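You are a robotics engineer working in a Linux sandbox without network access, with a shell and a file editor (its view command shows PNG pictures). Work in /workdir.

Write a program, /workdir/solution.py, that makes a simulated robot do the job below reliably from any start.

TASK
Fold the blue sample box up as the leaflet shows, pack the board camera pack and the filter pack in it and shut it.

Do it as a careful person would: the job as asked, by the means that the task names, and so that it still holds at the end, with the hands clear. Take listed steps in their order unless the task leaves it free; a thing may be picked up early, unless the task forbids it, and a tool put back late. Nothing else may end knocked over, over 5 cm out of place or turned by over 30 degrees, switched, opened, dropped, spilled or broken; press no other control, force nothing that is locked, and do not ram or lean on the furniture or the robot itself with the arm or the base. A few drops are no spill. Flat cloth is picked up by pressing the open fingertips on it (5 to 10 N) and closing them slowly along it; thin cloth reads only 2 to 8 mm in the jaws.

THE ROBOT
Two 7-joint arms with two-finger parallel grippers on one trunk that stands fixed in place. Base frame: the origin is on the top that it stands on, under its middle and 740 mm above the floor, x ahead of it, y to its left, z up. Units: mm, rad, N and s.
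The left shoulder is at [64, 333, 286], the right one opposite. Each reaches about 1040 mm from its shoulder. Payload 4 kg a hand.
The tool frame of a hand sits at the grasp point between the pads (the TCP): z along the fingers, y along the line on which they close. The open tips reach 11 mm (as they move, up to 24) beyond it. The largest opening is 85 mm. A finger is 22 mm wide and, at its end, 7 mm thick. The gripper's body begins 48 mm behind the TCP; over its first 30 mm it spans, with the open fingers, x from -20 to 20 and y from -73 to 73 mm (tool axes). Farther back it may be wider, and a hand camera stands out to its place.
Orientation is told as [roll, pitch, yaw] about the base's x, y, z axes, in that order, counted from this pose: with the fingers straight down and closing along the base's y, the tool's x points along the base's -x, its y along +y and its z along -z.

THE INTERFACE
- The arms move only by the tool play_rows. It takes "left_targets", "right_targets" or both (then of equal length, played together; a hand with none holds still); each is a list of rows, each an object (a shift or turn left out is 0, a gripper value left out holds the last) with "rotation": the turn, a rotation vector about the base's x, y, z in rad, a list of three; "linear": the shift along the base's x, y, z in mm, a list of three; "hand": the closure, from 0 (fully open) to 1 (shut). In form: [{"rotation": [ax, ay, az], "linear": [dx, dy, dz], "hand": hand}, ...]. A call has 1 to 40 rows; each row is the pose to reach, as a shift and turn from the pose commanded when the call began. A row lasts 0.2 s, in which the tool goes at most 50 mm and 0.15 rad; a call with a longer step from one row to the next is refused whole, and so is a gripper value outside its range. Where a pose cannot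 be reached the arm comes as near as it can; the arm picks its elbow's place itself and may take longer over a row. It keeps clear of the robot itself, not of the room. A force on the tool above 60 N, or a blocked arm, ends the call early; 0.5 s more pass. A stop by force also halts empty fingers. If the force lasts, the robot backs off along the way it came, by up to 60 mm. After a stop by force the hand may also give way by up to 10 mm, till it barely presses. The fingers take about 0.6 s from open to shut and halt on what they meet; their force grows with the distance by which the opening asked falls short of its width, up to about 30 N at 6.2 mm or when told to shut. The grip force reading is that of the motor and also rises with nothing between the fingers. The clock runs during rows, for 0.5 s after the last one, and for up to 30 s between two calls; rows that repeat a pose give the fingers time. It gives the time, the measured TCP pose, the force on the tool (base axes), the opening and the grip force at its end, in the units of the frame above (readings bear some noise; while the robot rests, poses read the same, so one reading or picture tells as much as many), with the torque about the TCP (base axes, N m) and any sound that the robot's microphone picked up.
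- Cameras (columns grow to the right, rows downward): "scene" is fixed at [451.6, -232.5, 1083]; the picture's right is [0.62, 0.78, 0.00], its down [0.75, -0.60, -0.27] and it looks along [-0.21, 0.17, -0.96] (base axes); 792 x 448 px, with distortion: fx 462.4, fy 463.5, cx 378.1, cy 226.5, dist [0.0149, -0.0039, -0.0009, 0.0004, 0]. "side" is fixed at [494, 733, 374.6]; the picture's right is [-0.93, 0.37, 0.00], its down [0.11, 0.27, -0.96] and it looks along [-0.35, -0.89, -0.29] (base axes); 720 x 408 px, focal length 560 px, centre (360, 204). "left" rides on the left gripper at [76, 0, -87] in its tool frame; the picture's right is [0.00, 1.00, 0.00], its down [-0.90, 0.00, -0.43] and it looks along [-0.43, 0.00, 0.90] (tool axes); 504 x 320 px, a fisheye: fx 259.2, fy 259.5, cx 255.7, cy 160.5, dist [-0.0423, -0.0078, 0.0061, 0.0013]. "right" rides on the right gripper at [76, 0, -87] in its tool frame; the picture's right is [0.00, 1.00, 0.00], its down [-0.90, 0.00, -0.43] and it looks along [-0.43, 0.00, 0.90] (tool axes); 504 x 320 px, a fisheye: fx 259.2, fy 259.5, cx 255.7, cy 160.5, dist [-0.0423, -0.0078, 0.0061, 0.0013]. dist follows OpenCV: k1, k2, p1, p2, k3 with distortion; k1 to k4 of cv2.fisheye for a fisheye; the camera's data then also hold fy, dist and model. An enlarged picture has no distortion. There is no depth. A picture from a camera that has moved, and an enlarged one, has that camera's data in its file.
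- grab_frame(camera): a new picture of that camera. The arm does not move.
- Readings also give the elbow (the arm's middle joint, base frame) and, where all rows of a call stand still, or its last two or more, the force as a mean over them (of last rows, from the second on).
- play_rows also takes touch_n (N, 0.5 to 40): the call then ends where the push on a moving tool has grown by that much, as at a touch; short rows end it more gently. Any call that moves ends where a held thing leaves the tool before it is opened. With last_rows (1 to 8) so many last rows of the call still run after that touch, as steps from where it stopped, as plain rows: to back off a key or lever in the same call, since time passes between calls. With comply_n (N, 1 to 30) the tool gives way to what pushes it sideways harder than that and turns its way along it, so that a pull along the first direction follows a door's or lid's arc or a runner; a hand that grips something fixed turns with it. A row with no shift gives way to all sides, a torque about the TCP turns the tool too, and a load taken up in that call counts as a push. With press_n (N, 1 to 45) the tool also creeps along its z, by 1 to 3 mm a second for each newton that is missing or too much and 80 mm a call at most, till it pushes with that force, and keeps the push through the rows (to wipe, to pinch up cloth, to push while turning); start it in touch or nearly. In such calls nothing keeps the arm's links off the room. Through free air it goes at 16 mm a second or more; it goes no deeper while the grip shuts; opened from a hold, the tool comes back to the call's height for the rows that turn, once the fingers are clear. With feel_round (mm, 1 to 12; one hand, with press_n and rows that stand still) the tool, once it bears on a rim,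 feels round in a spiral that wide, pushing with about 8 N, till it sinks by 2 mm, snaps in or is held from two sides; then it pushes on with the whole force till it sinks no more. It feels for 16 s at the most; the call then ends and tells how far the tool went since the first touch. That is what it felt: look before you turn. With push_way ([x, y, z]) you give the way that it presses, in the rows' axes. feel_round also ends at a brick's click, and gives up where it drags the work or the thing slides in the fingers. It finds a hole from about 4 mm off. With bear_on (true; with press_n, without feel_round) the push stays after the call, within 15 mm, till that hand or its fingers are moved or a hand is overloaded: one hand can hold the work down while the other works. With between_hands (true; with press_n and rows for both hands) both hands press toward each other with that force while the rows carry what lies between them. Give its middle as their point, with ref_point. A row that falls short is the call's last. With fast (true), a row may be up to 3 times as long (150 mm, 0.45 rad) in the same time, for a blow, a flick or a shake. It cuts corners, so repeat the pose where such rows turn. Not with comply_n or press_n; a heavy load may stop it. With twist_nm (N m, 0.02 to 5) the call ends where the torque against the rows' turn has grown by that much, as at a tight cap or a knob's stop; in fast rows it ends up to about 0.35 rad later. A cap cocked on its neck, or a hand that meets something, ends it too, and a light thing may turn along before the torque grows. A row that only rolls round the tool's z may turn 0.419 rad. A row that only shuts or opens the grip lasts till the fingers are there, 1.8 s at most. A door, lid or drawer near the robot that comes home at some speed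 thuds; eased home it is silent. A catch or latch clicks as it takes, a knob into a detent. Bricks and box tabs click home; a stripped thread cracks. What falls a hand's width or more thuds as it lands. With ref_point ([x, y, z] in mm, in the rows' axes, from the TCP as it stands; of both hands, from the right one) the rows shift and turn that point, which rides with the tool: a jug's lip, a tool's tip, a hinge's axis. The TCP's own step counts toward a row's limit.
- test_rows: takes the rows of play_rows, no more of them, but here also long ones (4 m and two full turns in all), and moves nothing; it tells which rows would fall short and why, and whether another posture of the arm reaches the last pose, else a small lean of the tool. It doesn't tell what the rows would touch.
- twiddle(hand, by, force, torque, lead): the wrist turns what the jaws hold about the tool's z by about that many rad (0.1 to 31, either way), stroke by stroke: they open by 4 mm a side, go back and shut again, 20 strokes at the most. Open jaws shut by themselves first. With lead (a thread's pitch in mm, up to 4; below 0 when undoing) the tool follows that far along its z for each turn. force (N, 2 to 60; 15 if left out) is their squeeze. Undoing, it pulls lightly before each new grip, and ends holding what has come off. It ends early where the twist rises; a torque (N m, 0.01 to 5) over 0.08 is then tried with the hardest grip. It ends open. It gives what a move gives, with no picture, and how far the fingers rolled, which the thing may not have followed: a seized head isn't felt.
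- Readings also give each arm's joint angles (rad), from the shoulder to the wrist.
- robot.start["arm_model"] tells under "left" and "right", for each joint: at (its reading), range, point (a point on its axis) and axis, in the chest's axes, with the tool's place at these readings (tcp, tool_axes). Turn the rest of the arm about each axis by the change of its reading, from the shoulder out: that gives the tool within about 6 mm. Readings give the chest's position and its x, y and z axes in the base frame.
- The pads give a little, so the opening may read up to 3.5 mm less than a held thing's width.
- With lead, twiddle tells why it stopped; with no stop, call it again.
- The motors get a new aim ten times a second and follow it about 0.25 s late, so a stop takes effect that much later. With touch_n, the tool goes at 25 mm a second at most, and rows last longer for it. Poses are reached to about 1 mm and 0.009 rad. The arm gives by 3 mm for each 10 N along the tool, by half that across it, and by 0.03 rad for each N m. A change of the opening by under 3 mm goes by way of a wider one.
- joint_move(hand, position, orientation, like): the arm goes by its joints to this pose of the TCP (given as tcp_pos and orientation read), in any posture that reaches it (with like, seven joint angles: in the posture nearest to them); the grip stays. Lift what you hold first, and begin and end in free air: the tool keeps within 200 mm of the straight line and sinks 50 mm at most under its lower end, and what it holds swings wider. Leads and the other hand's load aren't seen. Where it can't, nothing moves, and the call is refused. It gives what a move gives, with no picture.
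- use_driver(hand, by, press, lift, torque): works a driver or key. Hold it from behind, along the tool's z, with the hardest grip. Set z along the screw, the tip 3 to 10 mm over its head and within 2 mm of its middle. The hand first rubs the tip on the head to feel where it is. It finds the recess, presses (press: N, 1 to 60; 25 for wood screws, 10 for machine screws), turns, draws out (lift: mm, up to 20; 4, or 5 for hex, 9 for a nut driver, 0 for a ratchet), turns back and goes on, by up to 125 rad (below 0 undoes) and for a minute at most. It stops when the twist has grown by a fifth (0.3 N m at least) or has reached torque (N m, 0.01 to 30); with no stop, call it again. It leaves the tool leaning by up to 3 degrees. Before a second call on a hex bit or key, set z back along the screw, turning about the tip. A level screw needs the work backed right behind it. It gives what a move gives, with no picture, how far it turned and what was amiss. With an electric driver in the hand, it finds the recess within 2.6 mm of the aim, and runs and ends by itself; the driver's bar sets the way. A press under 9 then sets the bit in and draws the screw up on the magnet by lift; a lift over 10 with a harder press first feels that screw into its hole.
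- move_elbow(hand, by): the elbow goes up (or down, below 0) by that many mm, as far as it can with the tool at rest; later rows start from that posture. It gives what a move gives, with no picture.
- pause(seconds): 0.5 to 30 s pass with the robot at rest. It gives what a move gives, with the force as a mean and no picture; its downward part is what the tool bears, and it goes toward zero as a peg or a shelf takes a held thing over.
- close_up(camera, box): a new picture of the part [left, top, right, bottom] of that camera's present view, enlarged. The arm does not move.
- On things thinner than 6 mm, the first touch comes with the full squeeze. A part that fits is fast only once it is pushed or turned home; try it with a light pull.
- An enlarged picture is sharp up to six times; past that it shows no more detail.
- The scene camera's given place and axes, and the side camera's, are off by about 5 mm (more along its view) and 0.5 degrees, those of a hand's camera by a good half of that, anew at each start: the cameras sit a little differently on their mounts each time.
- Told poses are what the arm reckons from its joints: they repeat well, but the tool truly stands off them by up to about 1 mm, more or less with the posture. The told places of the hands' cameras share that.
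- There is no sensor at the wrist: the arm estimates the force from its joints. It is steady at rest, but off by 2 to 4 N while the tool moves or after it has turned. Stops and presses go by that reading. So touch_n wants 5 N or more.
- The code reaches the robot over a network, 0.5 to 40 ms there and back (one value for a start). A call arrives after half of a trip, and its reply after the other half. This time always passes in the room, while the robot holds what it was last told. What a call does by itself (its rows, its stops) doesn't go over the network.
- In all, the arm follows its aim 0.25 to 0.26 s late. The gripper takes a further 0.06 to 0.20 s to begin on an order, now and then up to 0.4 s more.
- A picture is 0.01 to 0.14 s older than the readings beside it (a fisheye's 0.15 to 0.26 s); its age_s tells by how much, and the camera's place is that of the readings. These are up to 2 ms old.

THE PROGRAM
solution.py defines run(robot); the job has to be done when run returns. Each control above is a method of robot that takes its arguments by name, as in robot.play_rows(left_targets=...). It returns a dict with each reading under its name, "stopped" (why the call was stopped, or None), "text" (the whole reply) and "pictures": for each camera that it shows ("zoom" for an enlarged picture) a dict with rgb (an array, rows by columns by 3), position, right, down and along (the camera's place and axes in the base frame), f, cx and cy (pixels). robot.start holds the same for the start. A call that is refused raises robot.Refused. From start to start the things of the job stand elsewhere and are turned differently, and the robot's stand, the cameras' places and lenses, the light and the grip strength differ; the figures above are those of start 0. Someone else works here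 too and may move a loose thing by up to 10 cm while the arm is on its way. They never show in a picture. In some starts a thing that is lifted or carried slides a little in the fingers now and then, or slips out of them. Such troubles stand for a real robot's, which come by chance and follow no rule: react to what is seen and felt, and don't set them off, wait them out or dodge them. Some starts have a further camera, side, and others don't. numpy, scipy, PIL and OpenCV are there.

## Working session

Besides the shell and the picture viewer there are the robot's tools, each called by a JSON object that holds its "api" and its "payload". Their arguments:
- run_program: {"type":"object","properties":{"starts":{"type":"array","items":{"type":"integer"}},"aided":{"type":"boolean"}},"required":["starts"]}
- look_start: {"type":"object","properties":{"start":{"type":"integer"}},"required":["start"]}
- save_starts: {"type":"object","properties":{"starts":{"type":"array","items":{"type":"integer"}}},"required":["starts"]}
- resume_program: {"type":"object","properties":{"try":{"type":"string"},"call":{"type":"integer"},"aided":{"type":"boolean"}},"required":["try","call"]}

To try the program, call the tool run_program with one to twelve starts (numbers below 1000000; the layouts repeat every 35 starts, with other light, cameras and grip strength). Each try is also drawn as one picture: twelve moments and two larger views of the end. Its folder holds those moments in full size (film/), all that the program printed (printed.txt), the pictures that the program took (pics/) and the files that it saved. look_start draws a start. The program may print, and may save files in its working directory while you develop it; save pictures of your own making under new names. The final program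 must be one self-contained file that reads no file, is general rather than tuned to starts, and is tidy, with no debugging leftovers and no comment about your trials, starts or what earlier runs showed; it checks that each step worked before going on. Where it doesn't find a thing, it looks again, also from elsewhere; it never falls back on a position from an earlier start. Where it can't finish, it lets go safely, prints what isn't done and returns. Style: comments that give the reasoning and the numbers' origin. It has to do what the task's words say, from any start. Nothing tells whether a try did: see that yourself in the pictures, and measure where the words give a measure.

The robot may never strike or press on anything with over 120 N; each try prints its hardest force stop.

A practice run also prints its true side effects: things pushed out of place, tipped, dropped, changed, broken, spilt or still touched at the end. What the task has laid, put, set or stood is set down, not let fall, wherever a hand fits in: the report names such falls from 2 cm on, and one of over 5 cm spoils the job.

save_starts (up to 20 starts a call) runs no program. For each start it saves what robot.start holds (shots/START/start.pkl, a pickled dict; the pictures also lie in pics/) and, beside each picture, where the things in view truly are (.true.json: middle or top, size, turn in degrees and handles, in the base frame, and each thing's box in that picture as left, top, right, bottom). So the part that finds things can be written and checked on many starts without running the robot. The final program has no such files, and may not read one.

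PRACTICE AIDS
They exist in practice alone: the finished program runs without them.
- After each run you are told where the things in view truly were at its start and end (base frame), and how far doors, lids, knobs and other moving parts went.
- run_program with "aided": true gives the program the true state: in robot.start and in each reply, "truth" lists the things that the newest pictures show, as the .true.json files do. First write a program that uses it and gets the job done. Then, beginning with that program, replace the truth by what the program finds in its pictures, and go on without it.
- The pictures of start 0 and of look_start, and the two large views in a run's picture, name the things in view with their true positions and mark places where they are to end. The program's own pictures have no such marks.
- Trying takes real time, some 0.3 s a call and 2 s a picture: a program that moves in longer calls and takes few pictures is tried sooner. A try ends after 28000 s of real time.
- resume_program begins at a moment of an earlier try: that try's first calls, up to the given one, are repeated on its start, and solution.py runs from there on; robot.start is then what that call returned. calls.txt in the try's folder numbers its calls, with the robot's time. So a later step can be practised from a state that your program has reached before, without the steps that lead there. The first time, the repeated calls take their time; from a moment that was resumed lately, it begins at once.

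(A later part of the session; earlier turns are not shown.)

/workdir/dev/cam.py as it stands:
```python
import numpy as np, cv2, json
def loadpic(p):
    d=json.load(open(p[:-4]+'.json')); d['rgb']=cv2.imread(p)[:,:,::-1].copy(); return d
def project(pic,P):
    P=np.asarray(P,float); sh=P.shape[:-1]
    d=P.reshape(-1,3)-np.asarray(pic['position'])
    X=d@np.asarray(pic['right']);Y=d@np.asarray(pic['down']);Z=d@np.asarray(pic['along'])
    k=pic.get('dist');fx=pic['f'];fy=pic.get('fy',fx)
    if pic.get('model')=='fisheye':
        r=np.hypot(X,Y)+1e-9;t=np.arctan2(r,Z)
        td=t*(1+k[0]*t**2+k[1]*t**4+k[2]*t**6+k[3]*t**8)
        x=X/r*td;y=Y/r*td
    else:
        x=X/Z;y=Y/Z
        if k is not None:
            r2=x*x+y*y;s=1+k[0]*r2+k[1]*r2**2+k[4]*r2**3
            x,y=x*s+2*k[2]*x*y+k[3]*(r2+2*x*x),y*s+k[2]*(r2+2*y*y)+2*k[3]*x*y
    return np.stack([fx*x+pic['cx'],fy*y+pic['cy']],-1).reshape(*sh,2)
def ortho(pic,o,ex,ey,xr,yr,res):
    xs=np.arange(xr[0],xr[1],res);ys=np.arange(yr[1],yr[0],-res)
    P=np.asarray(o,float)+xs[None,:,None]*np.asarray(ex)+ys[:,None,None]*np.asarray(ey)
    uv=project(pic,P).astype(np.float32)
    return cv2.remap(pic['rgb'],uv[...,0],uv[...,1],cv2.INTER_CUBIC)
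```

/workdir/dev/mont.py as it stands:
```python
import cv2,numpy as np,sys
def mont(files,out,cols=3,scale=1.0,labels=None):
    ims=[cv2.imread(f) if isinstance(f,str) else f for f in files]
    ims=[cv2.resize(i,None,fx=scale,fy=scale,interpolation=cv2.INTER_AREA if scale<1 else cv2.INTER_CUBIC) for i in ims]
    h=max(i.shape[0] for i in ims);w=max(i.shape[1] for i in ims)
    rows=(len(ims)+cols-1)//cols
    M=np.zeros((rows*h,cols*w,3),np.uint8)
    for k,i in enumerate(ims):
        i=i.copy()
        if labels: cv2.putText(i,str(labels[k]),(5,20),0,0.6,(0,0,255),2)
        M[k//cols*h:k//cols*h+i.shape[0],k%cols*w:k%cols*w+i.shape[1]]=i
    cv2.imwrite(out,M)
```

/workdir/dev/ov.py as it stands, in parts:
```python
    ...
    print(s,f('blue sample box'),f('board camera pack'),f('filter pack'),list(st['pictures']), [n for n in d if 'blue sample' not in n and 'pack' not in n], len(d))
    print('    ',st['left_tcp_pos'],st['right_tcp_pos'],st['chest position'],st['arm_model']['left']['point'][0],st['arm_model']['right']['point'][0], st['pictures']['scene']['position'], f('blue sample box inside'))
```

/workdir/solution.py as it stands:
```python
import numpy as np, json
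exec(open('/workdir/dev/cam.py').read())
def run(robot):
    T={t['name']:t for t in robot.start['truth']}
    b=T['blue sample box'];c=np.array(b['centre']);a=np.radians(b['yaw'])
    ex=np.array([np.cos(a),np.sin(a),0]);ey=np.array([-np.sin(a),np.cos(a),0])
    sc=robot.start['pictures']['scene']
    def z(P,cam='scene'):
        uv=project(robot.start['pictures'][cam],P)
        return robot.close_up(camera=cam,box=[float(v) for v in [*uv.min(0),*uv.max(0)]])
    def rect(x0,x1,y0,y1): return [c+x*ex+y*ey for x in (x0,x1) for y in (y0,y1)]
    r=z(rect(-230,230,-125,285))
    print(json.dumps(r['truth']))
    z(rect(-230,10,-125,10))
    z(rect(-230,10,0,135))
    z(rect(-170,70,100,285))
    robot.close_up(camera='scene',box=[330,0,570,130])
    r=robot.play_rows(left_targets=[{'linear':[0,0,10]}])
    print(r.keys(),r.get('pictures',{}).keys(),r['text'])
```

View /workdir/dev/a.png

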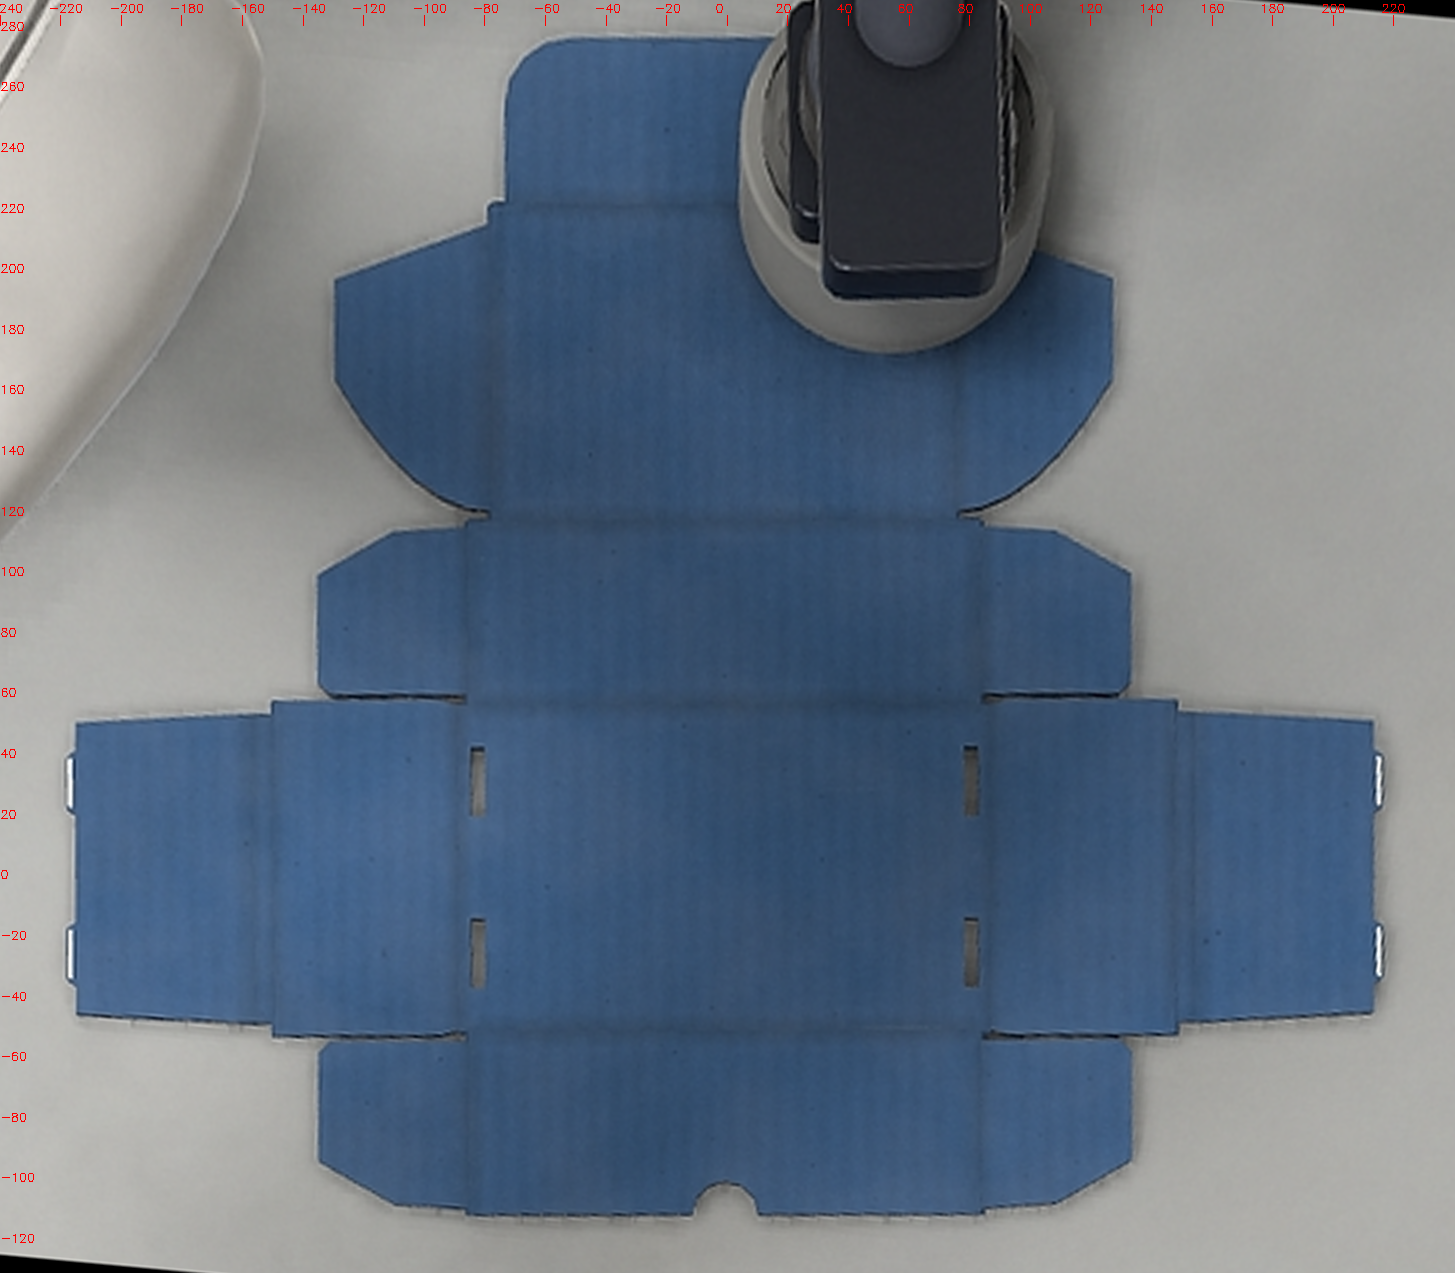

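View /workdir/dev/b.png

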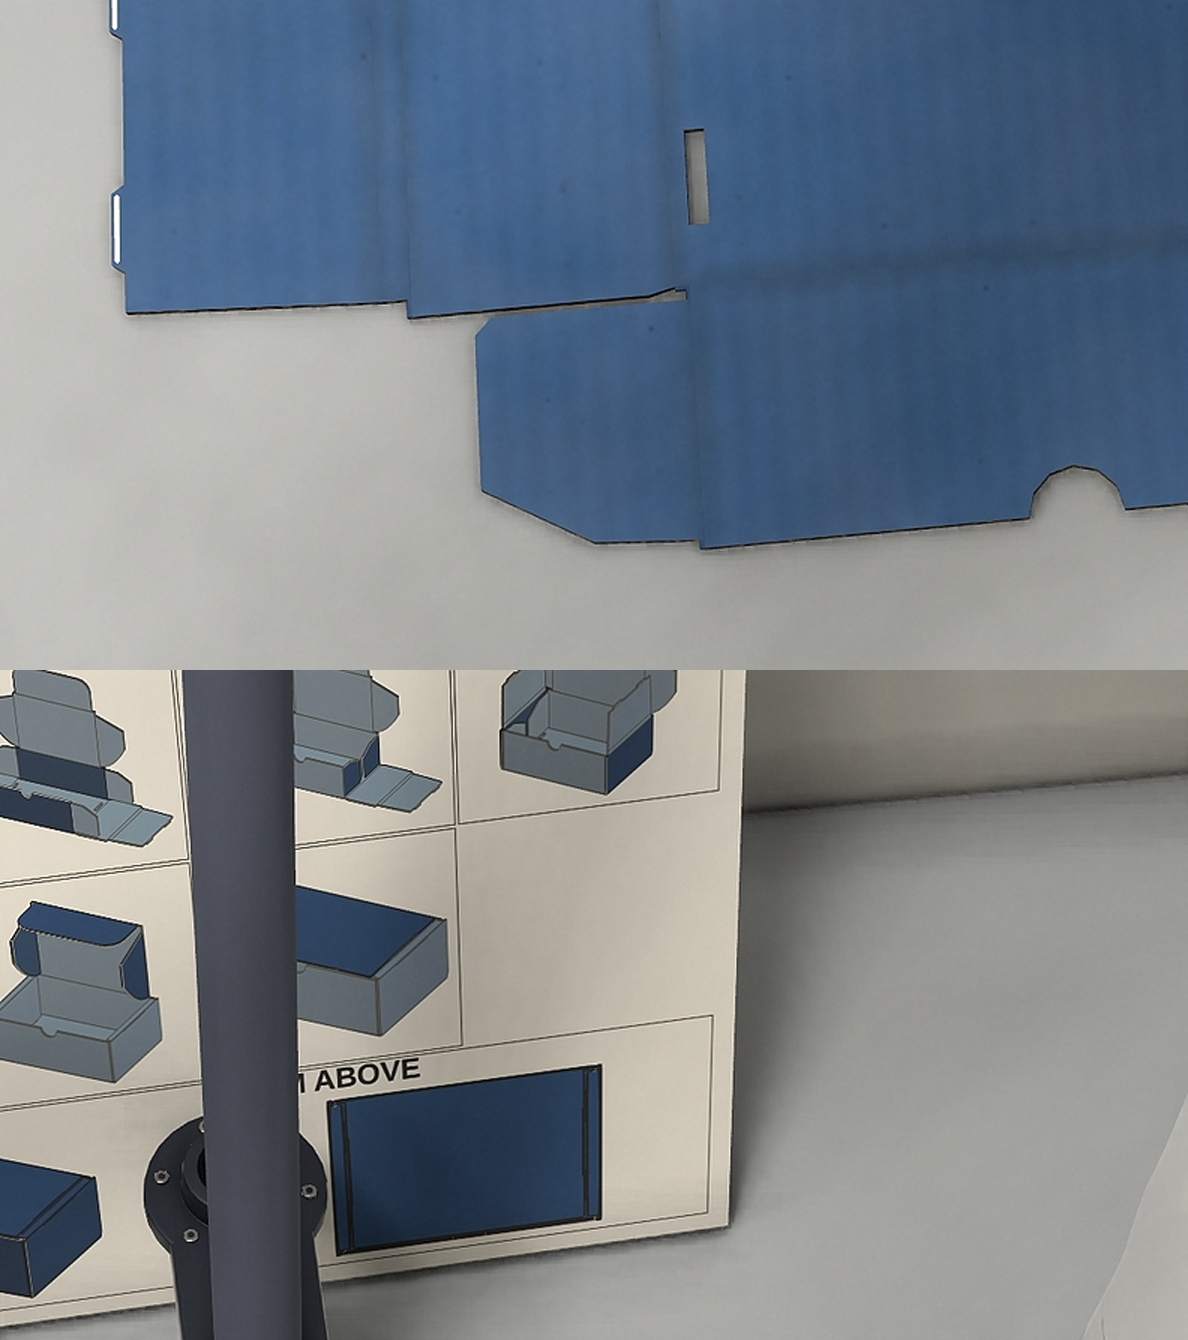

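```bash
cd /workdir/dev; python3 -c "
from mont import *
from cam import *
ims=[]
for s in range(35):
    p=loadpic(f'../shots/{s}/pics/000_scene.png')
    res=4.
    im=ortho(p,[0,0,0],[0,1,0],[-1,0,0],(-620,620),(-560,260),res)[:,:,::-1].copy()
    for x in range(-200,600,100): cv2.line(im,(0,int((x+260)/res)),(2000,int((x+260)/res)),(0,0,255) if x==0 else (0,200,255) if x==300 else (90,90,90),1)
    cv2.line(im,(int(620/res),0),(int(620/res),999),(0,0,255))
    ims.append(im)
mont(ims,'a.png',6,1,list(range(35)))
mont([f'../shots/{s}/pics/000_side.png' for s in (1,2,3,7,9,23)],'b.png',2,1.1)
"
```

```text
(no output)
```

View /workdir/dev/a.png

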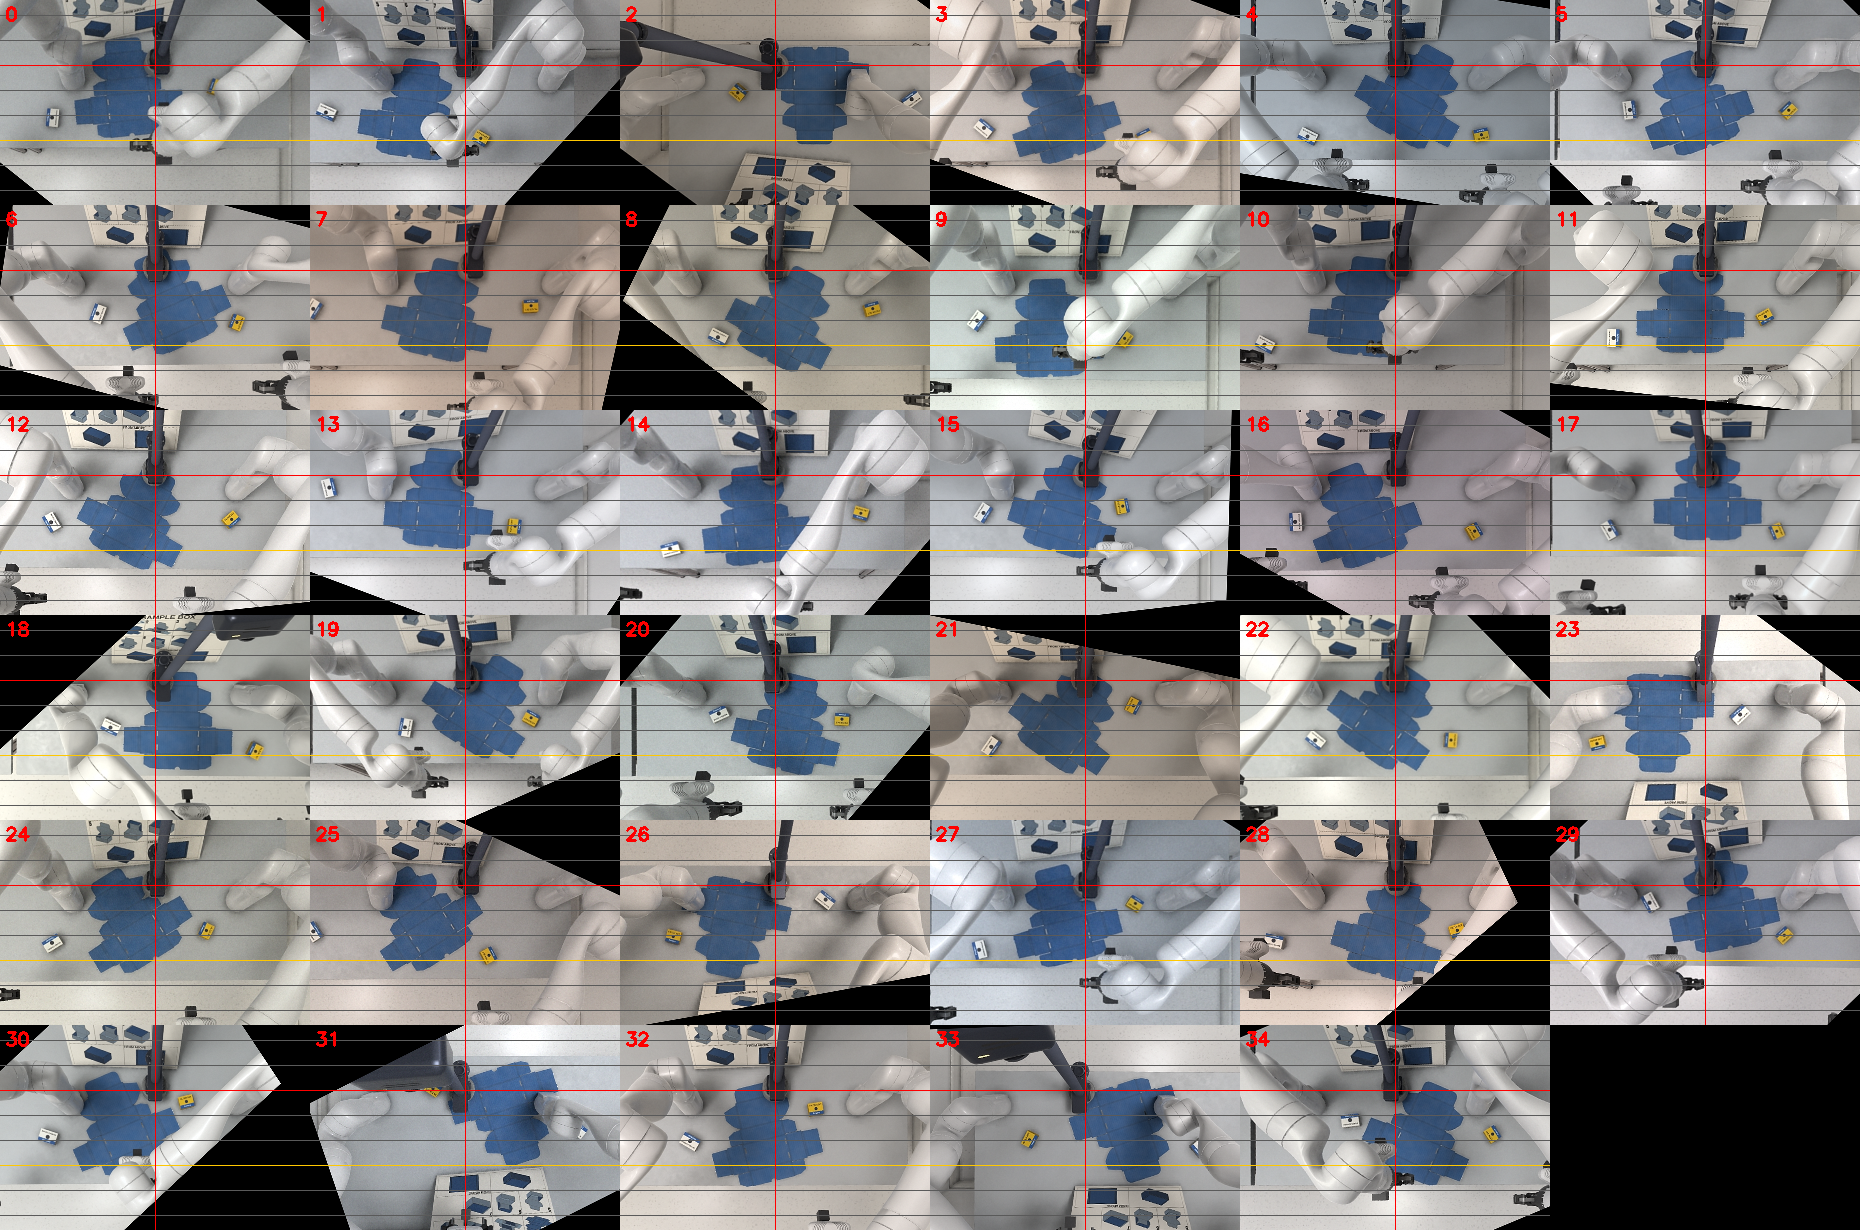

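View /workdir/dev/b.png

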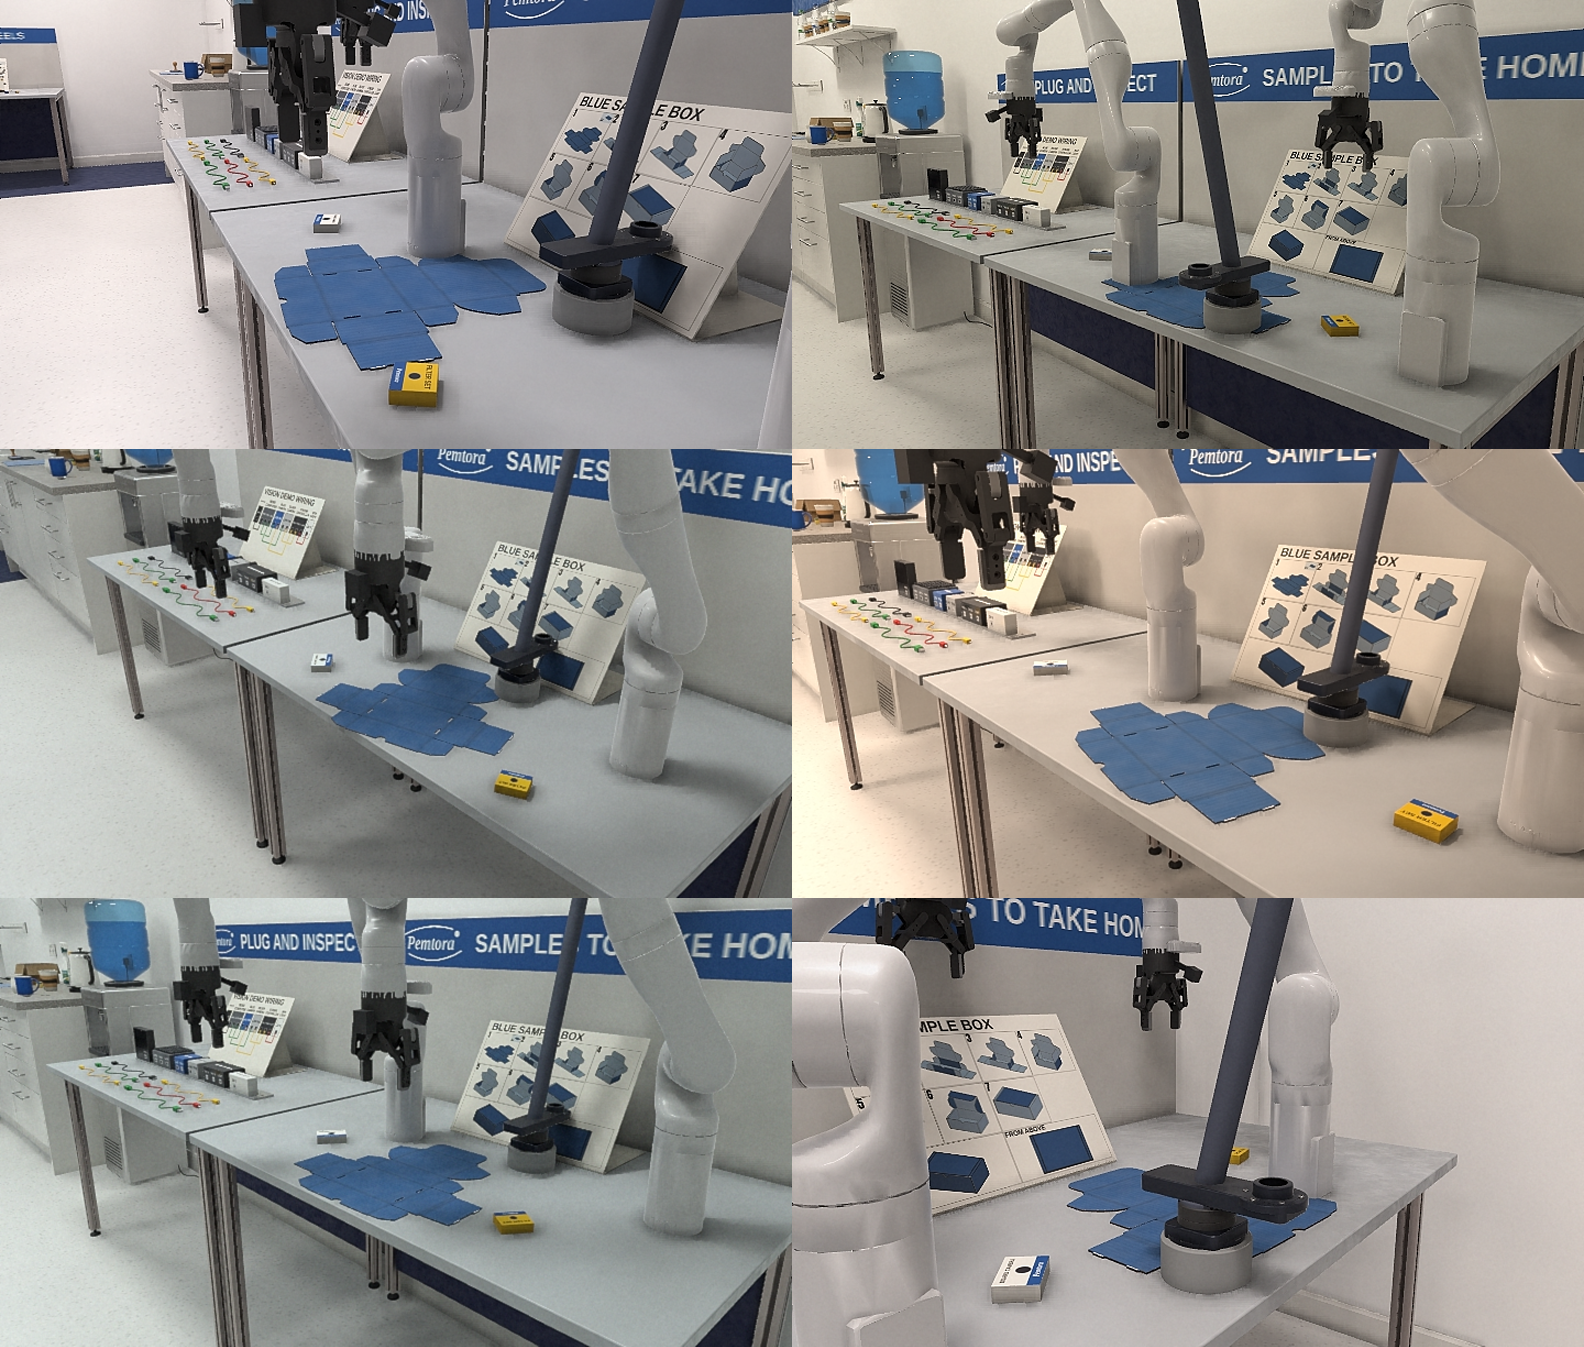

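```bash
cd /workdir/dev; cat > lib0.py <<'E'
import numpy as np, json, cv2
from scipy.spatial.transform import Rotation as Rot
np.set_printoptions(precision=1,suppress=True,linewidth=200)
exec(open('/workdir/dev/cam.py').read())
R0=np.diag([-1.,1,-1])
A=lambda *v: np.array(v,float)
def unit(v): v=np.asarray(v,float); return v/np.linalg.norm(v)
def rot(ax,deg): return Rot.from_rotvec(unit(ax)*np.radians(deg)).as_matrix()
def rv(R): return Rot.from_matrix(R).as_rotvec()
X,Y,Z=np.eye(3)
def frame(z,x):
    z=unit(z);x=np.asarray(x,float);x=unit(x-z*(x@z));return np.stack([x,np.cross(z,x),z],1)
SH={'front wall':'F','back wall':'B','right front ear':'rfe','left front ear':'lfe','right back ear':'rbe','left back ear':'lbe','right outer wall':'ro','right wall top':'rt','right inner wall':'ri','left outer wall':'lo','left wall top':'lt','left inner wall':'li','lid':'L','right lid wing':'rw','left lid wing':'lw','tuck flap':'T'}
class Bot:
    def __init__(s,robot):
        s.r=robot;s.o=robot.start;s.pics=dict(robot.start.get('pictures',{}));s.cmd={};s.n=0
        for h in('left','right'): s.sync(h)
    def pose(s,h):
        return np.array(s.o[h+'_tcp_pos'],float),Rot.from_euler('xyz',s.o[h+'_orientation']).as_matrix()@R0
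    def sync(s,h): s.cmd[h]=s.pose(h)
    def take(s,o):
        s.n+=1
        s.o={**s.o,**o};s.pics.update(o.get('pictures',{}));return o
    def path(s,way,v=150,w=0.6,**kw):
        """way: {hand:[(p,R[,grip]),...]} equal lengths"""
        rows={h:[] for h in way};cur={h:s.cmd[h] for h in way}
        for i in range(len(next(iter(way.values())))):
            n=1
            for h in way:
                p,R=way[h][i][:2]
                n=max(n,np.linalg.norm(p-cur[h][0])/(v*.2),np.linalg.norm(rv(R@cur[h][1].T))/(w*.2))
            n=int(np.ceil(n-1e-6))
            for h in way:
                p,R=way[h][i][:2];g=way[h][i][2] if len(way[h][i])>2 else None
                d=rv(R@cur[h][1].T)
                for k in range(1,n+1): rows[h].append((cur[h][0]+(p-cur[h][0])*k/n,Rot.from_rotvec(d*k/n).as_matrix()@cur[h][1],g))
                cur[h]=(np.array(p,float),R)
        N=len(next(iter(rows.values())))
        for a in range(0,N,40):
            args={}
            for h in rows:
                p0,Q=s.cmd[h];L=[]
                for p,R,g in rows[h][a:a+40]:
                    r={'linear':[float(x) for x in p-p0],'rotation':[float(x) for x in rv(R@Q.T)]}
                    if g is not None: r['hand']=float(g)
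                    L.append(r)
                args[h+'_targets']=L
            o=s.take(s.r.play_rows(**args,**kw))
            extra=[l for l in o['text'].split('\n') if not l.startswith(('left_','right_','time_s','chest','left joints','right joints'))]
            if extra: print('   >>',' | '.join(extra)[:300])
            for h in rows:
                s.cmd[h]=rows[h][a:a+40][-1][:2]
                if o['stopped'] or 'press_n' in kw or 'comply_n' in kw: s.sync(h)
            if o['stopped']: return o['stopped']
    def go(s,h,p,R=None,g=None,**kw): return s.path({h:[(np.asarray(p,float),s.cmd[h][1] if R is None else R,g)]},**kw)
    def by(s,h,d,**kw): return s.go(h,s.cmd[h][0]+np.asarray(d,float),**kw)
    def grip(s,h,g): return s.go(h,s.cmd[h][0],g=g)
    def wait(s,t): s.take(s.r.pause(seconds=t))
    def look(s,c): return s.take(s.r.grab_frame(camera=c))['pictures'][c]
    def zoom(s,c,P,rad):
        pic=s.pics[c];P=np.asarray(P,float);uv=project(pic,P);k=pic['f']*rad/np.linalg.norm(P-pic['position'])
        H,W=pic['rgb'].shape[:2]
        b=[max(0,uv[0]-k*W/H),max(0,uv[1]-k),min(W,uv[0]+k*W/H),min(H,uv[1]+k)]
        return s.take(s.r.close_up(camera=c,box=[float(x) for x in b]))['pictures']['zoom']
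    def truth(s): return {t['name'].replace('blue sample box ',''):t for t in s.o.get('truth',[])}
    def box(s):
        T=s.truth();b=T['blue sample box'];a=np.radians(b['yaw'])
        return A(b['centre'][0],b['centre'][1],0),rot(Z,b['yaw'])
    def say(s,tag,hs=('left','right')):
        T=s.truth();b=T.get('blue sample box')
        t=f"[{s.n}] {tag} t={s.o['time_s']:.0f} "
        for h in hs: t+=f"{h[0].upper()} {A(*s.o[h+'_tcp_pos'])} e{s.pose(h)[0]-s.cmd[h][0]} F{A(*s.o[h+'_ft_force'])} o{s.o[h+'_opening']} "
        if b: t+=f"box{b['centre']},{b['yaw']},{b['tilt']} "
        t+=' '.join(f"{v}={T[k]['now']:.0f}" for k,v in SH.items() if k in T and abs(T[k]['now'])>=1)
        print(t)
E
cat > run.sh <<'E'
#!/bin/bash
# usage: run.sh exp.py  -> solution.py
cat /workdir/dev/lib0.py $1 > /workdir/solution.py
E
chmod +x run.sh
cat > e1.py <<'E'
def run(robot):
    b=Bot(robot);c,Q=b.box()
    b.go('left',[300,150,150],R0);b.say('a',['left'])
    for g in (0,0.5,1):
        b.go('left',[280,160,45],R0,g);b.wait(.5);b.say('above',['left'])
        b.by('left',[0,0,-45],touch_n=5,v=10);b.say('touch',['left']);b.wait(.5);b.say('touch',['left'])
        b.by('left',[0,0,-2]);b.wait(.5);b.say('-2',['left'])
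        b.by('left',[0,0,-2]);b.wait(.5);b.say('-4',['left'])
        b.by('left',[0,0,20])
    b.go('left',c+[0,0,60],R0,0);b.by('left',[0,0,-60],touch_n=5,v=20);b.by('left',[0,0,-1]);b.wait(.5);b.say('on box',['left'])
    b.zoom('side',c,150)
    b.by('left',[50,0,0],v=50);b.say('drag',['left'])
    b.by('left',[0,60,0],v=50);b.say('drag',['left'])
    b.go('left',b.cmd['left'][0],rot(Z,30)@R0);b.say('turn',['left'])
    b.go('left',b.cmd['left'][0],R0);b.say('turn',['left'])
    b.by('left',[-80,0,0],v=50);b.say('drag',['left'])
    b.by('left',[80,0,0],v=50);b.say('drag',['left'])
    b.by('left',[0,0,100]);b.say('up',['left'])
    b.look('scene');b.look('left');b.say('up',['left'])
E
./run.sh e1.py
```

```text
(no output)
```

{"api": "run_program", "payload": {"starts": [11], "aided": true}}

```text
start 11: the program ran to its end; ended at 54 s after 42 calls; force stops 0; side effects: none; picture: runs/005_start11/film.png
truly, at the start (base frame, mm): blue sample box middle [219.0, -59.0, 2.0], turned 89.0 degrees; board camera pack middle [278.0, -364.0, 10.0], turned 178.0 degrees; blue sample box inside top [215.0, -59.0, 3.0], turned 89.0 degrees; filter pack middle [195.0, 237.0, 9.0], turned 119.0 degrees; blue sample box right front ear middle [304.0, 48.0, 2.0], turned to -0.0 degrees (shut 90.0, open 0.0); blue sample box front wall middle [303.0, -61.0, 2.0], turned to 0.0 degrees (shut 90.0, open 0.0); blue sample box left front ear middle [300.0, -169.0, 2.0], turned to -0.0 degrees (shut 90.0, open 0.0); blue sample box left inner wall middle [216.0, -245.0, 2.0], turned to 0.0 degrees (shut 90.0, open 0.0); blue sample box right wall top middle [222.0, 94.0, 2.0], turned to 0.0 degrees (shut 90.0, open 0.0); blue sample box right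 outer wall middle [221.0, 60.0, 2.0], turned to -0.0 degrees (shut 90.0, open 0.0); blue sample box right inner wall middle [222.0, 127.0, 2.0], turned to 0.0 degrees (shut 90.0, open 0.0); blue sample box left wall top middle [216.0, -212.0, 2.0], turned to 0.0 degrees (shut 90.0, open 0.0); blue sample box left outer wall middle [217.0, -178.0, 2.0], turned to -0.0 degrees (shut 90.0, open 0.0)
truly, at the end (base frame, mm): blue sample box middle [234.0, -41.0, 2.0], turned 91.0 degrees; board camera pack middle [278.0, -364.0, 10.0], turned 178.0 degrees; blue sample box inside top [230.0, -42.0, 3.0], turned 91.0 degrees; filter pack middle [195.0, 237.0, 9.0], turned 119.0 degrees; blue sample box front wall middle [318.0, -39.0, 2.0], turned to 0.1 degrees (shut 90.0, open 0.0); blue sample box right front ear middle [314.0, 69.0, 2.0], turned to 0.1 degrees (shut 90.0, open 0.0); blue sample box right outer wall middle [231.0, 78.0, 2.0], turned to 0.0 degrees (shut 90.0, open 0.0); blue sample box right wall top middle [230.0, 111.0, 2.0], turned to -0.0 degrees (shut 90.0, open 0.0); blue sample box back wall middle [149.0, -43.0, 2.0], turned to 0.0 degrees (shut 90.0, open 0.0); blue sample box right back ear middle [148.0, 65.0, 2.0], turned to 0.0 degrees (shut 90.0, open 0.0); blue sample box right inner wall middle [229.0, 145.0, 2.0], turned to 0.0 degrees (shut 90.0, open 0.0); blue sample box left front ear middle [319.0, -148.0, 2.0], turned to 0.0 degrees (shut 90.0, open 0.0); blue sample box left outer wall middle [236.0, -160.0, 2.0], turned to 0.0 degrees (shut 90.0, open 0.0); blue sample box left back ear middle [153.0, -152.0, 2.0], turned to 0.1 degrees (shut 90.0, open 0.0); blue sample box left wall top middle [237.0, -194.0, 2.0], turned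 to 0.0 degrees (shut 90.0, open 0.0); blue sample box lid middle [66.0, -45.0, 2.0], turned to -0.0 degrees (shut 90.0, open 0.0)
truly, parts that move: blue sample box right front ear turns from 90 (shut) to 0 (open) degrees: -0 at the start, -0 to 0.1 on the way, 0.1 at the end; blue sample box front wall turns from 90 (shut) to 0 (open) degrees: 0 at the start, 0 to 0.1 on the way, 0.1 at the end; blue sample box left front ear turns from 90 (shut) to 0 (open) degrees: -0 at the start, -0 to -0 on the way, 0 at the end; blue sample box left inner wall turns from 90 (shut) to 0 (open) degrees: 0 at the start, 0 to 0 on the way, 0 at the end; blue sample box right wall top turns from 90 (shut) to 0 (open) degrees: 0 at the start, -0.1 to 0 on the way, -0 at the end; blue sample box right outer wall turns from 90 (shut) to 0 (open) degrees: -0 at the start, -0 to -0 on the way, 0 at the end; blue sample box right inner wall turns from 90 (shut) to 0 (open) degrees: 0 at the start, 0 to 0.1 on the way, 0 at the end; blue sample box left wall top turns from 90 (shut) to 0 (open) degrees: 0 at the start, 0 to 0 on the way, 0 at the end
.9] e[-0.5  0.3 -0.1] F[-0.5  0.1 -0.6] o42.7 box[219.0, -59.0, 2.0],89.0,0 
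   >> stopped in row 12 (left hand): the force on the tool changed by as much as was asked; the commanded pose now lies on the row's line, as far along as the tool got
[13] touch t=20 L [280.1 160.6  25.2] e[0. 0. 0.] F[0.3 0.1 2.8] o42.7 box[219.0, -59.0, 2.0],89.0,0 
[14] touch t=20 L [280.1 160.5  25.3] e[ 0.  -0.1  0.1] F[-0.2  0.9  2.7] o42.7 box[219.0, -59.0, 2.0],89.0,0 
[16] -2 t=22 L [280.2 160.1  24.8] e[ 0.1 -0.5  1.6] F[0.2 0.8 6.5] o43.0 box[219.0, -59.0, 2.0],89.0,0 
[18] -4 t=24 L [280.2 159.2  24.1] e[ 0.1 -1.4  2.9] F[-1.  -0.9  9.8] o44.1 box[219.0, -59.0, 2.0],89.0,0 
[21] above t=27 L [280.1 159.6  44.7] e[ 0.1 -0.4 -0.3] F[-1.   0.7  0.7] o0.0 box[219.0, -59.0, 2.0],89.0,0 
   >> stopped in row 12 (left hand): the force on the tool changed by as much as was asked; the commanded pose now lies on the row's line, as far along as the tool got
[22] touch t=30 L [279.1 159.4  26.8] e[0. 0. 0.] F[ 1.1 -0.5  1.5] o0.0 box[219.0, -59.0, 2.0],89.0,0 
[23] touch t=31 L [279.1 159.4  26.9] e[0.  0.  0.1] F[ 1.  -1.   1.5] o0.0 box[219.0, -59.0, 2.0],89.0,0 
[25] -2 t=32 L [279.4 159.4  26.4] e[0.3 0.  1.6] F[-0.3 -0.6  5.8] o0.0 box[219.0, -59.0, 2.0],89.0,0 
[27] -4 t=34 L [279.4 159.5  25.4] e[0.3 0.1 2.6] F[1.2 0.2 9.5] o0.0 box[219.0, -59.0, 2.0],89.0,0 
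   >> stopped in row 13 (left hand): the force on the tool changed by as much as was asked; the commanded pose now lies on the row's line, as far along as the tool got
[32] on box t=42 L [219.6 -58.4  13.7] e[ 0.  -0.1  0.9] F[0.  0.5 2.8] o85.0 box[219.0, -59.0, 2.0],89.0,0 
[34] drag t=44 L [270.2 -58.2  14. ] e[0.6 0.1 1.2] F[-1.5  0.1  3.6] o85.0 box[242.0, -59.0, 2.0],88.0,0 
[35] drag t=45 L [270.    1.4  13.9] e[ 0.4 -0.3  1.1] F[ 0.2 -2.4  3.6] o85.8 box[243.0, -40.0, 2.0],90.0,0 
[36] turn t=47 L [270.2   1.6  14. ] e[ 0.6 -0.1  1.2] F[ 0.8 -0.2  3.9] o85.0 box[246.0, -40.0, 2.0],92.0,0 
[37] turn t=48 L [270.1   1.7  14. ] e[ 0.5 -0.   1.2] F[0.9 1.6 4.3] o85.0 box[245.0, -40.0, 2.0],91.0,0 
[38] drag t=50 L [190.    2.2  13.9] e[0.4 0.5 1.1] F[1.2 0.8 4.1] o85.8 box[204.0, -40.0, 2.0],93.0,0 
[39] drag t=53 L [269.4   1.4  14.1] e[-0.2 -0.3  1.3] F[-1.9  0.7  4.3] o85.0 box[234.0, -41.0, 2.0],91.0,0 
[40] up t=54 L [270.    1.8 113.7] e[0.4 0.1 0.9] F[ 1.3  0.1 -0.8] o85.0 box[234.0, -41.0, 2.0],91.0,0 
[42] up t=54 L [270.    1.8 113.7] e[0.4 0.1 0.9] F[ 1.3  0.1 -0.8] o85.0 box[234.0, -41.0, 2.0],91.0,0
```

```bash
cd /workdir; head -12 runs/005_start11/printed.txt | cut -c1-200; ls runs/005_start11/pics; cd dev; python3 -c "
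from mont import *
import glob
f=sorted(glob.glob('../runs/005_start11/pics/*.png'))[4:];print(f)
mont(f,'a.png',2,1.2)"
```

```text
[1] a t=3 L [299.7 150.3 150.3] e[-0.3  0.3  0.3] F[0.8 0.3 1.8] o85.0 box[219.0, -59.0, 2.0],89.0,0 
[3] above t=5 L [279.3 159.9  45.5] e[-0.7 -0.1  0.5] F[ 0.8 -0.5  0.2] o85.0 box[219.0, -59.0, 2.0],89.0,0 
   >> stopped in row 18 (left hand): the force on the tool changed by as much as was asked; the commanded pose now lies on the row's line, as far along as the tool got
[4] touch t=9 L [279.9 159.6  13.9] e[0. 0. 0.] F[-0.8  0.   0.5] o85.0 box[219.0, -59.0, 2.0],89.0,0 
[5] touch t=10 L [280.  159.6  13.9] e[0.1 0.  0. ] F[-1.   0.1  0.5] o85.0 box[219.0, -59.0, 2.0],89.0,0 
[7] -2 t=12 L [280.  159.4  13.4] e[ 0.1 -0.2  1.5] F[-0.6  0.3  4.1] o85.8 box[219.0, -59.0, 2.0],89.0,0 
[9] -4 t=14 L [280.4 158.7  12.5] e[ 0.5 -0.9  2.6] F[-1.7 -0.9  7. ] o85.8 box[219.0, -59.0, 2.0],89.0,0 
[12] above t=16 L [279.5 160.3  44.9] e[-0.5  0.3 -0.1] F[-0.5  0.1 -0.6] o42.7 box[219.0, -59.0, 2.0],89.0,0 
   >> stopped in row 12 (left hand): the force on the tool changed by as much as was asked; the commanded pose now lies on the row's line, as far along as the tool got
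[13] touch t=20 L [280.1 160.6  25.2] e[0. 0. 0.] F[0.3 0.1 2.8] o42.7 box[219.0, -59.0, 2.0],89.0,0 
[14] touch t=20 L [280.1 160.5  25.3] e[ 0.  -0.1  0.1] F[-0.2  0.9  2.7] o42.7 box[219.0, -59.0, 2.0],89.0,0 
[16] -2 t=22 L [280.2 160.1  24.8] e[ 0.1 -0.5  1.6] F[0.2 0.8 6.5] o43.0 box[219.0, -59.0, 2.0],89.0,0 
000_left.json
000_left.png
000_right.json
000_right.png
000_scene.json
000_scene.png
000_side.json
000_side.png
040_zoom.json
040_zoom.png
050_scene.json
050_scene.png
051_left.json
051_left.png
['../runs/005_start11/pics/040_zoom.png', '../runs/005_start11/pics/050_scene.png', '../runs/005_start11/pics/051_left.png']
```

View /workdir/dev/a.png

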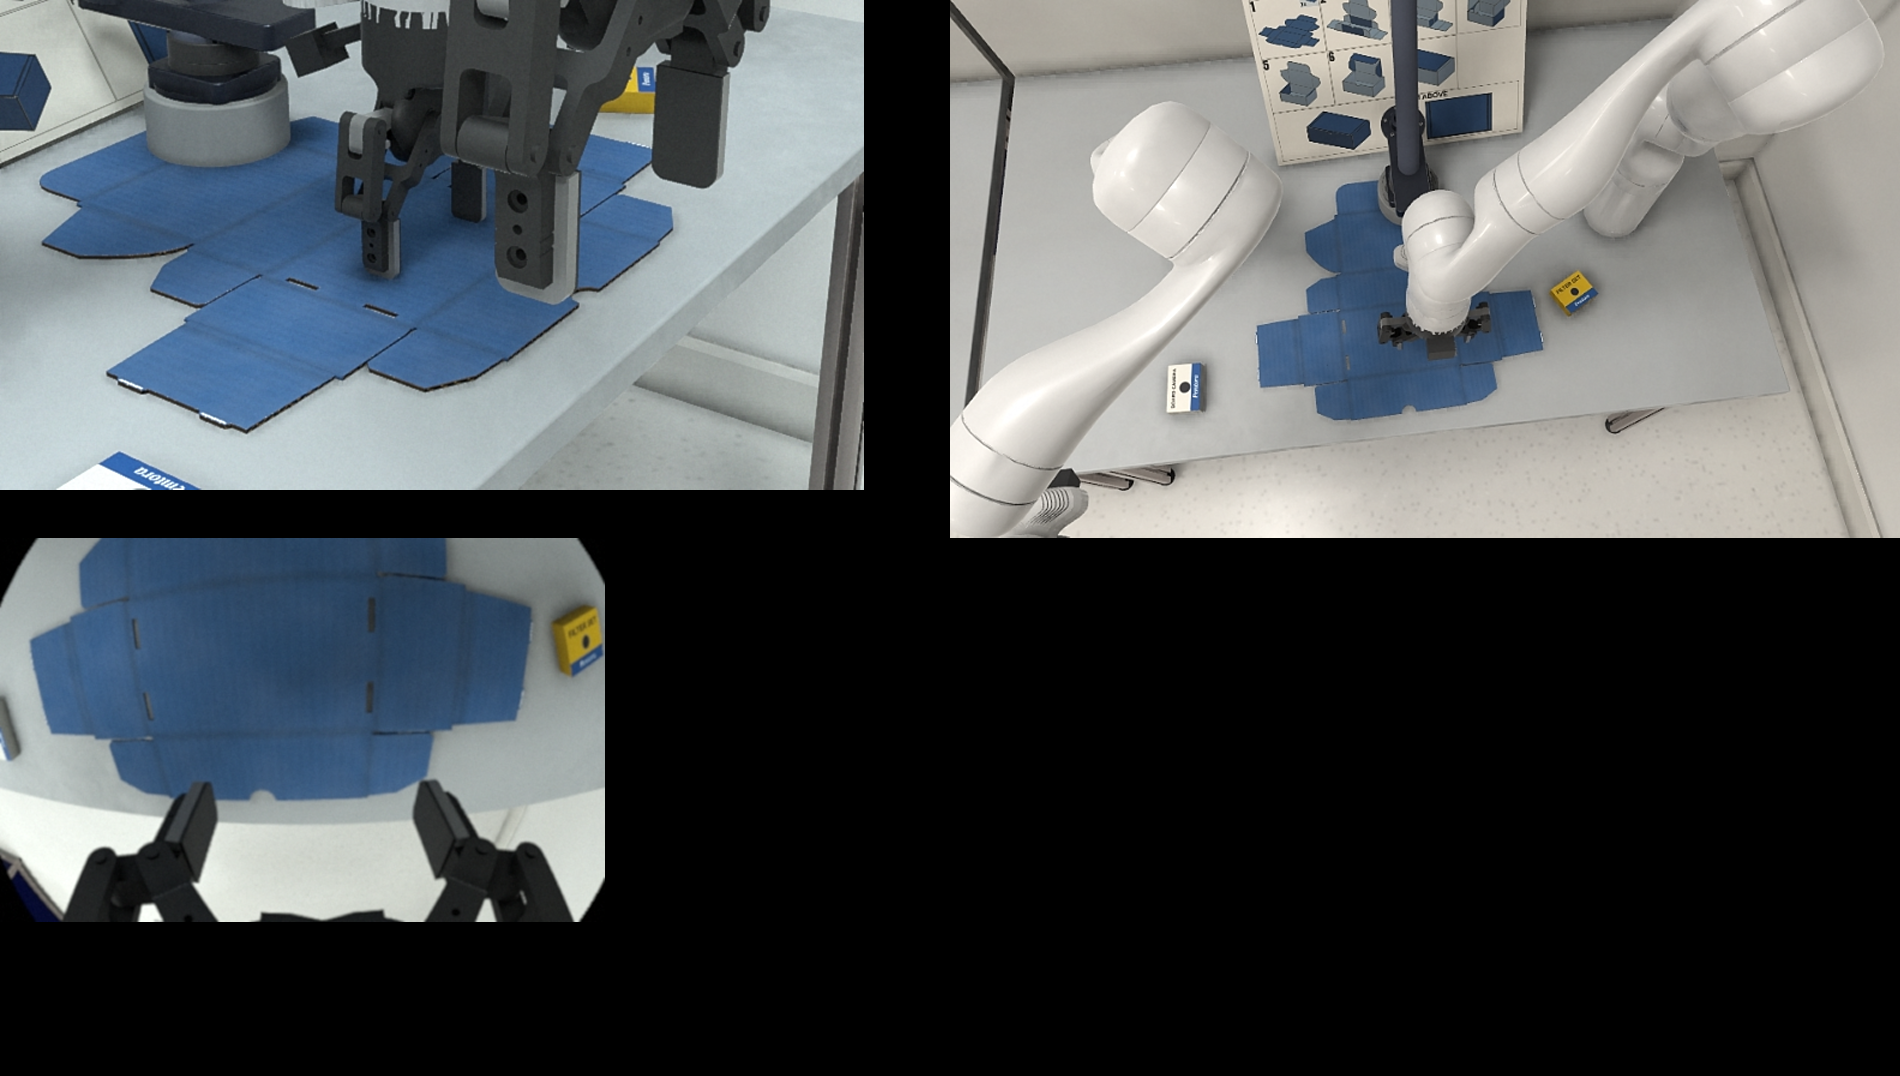

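```bash
cd /workdir/dev; cat > e2.py <<'E'
def run(robot):
    b=Bot(robot);c,Q=b.box();h='left'
    def trial(tag,R,g,depth,v=50):
        c,Q=b.box()
        b.go(h,c+[0,0,70],R,g);b.by(h,[0,0,-70],touch_n=5,v=25);b.by(h,[0,0,-depth])
        out=[]
        for d in ([0,30,0],[0,-30,0],[-25,0,0],[25,0,0]):
            c0,_=b.box();b.by(h,d,v=v);c1,_=b.box();out.append(f"{(c1-c0)[:2]} F{A(*b.o[h+'_ft_force'])}")
        print(tag,*out,b.o[h+'_opening'],b.truth()['blue sample box']['yaw'])
        b.by(h,[0,0,40])
    trial('open4',R0,0,4)
    trial('open8',R0,0,8)
    trial('open4slow',R0,0,4,15)
    trial('shut4',R0,1,4)
    trial('shut8',R0,1,8)
    trial('open tiltx20',rot(X,-20)@R0,0,4)
    trial('shut tiltx20',rot(X,-20)@R0,1,4)
    trial('open tilty20',rot(Y,20)@R0,0,4)
E
./run.sh e2.py
```

```text
(no output)
```

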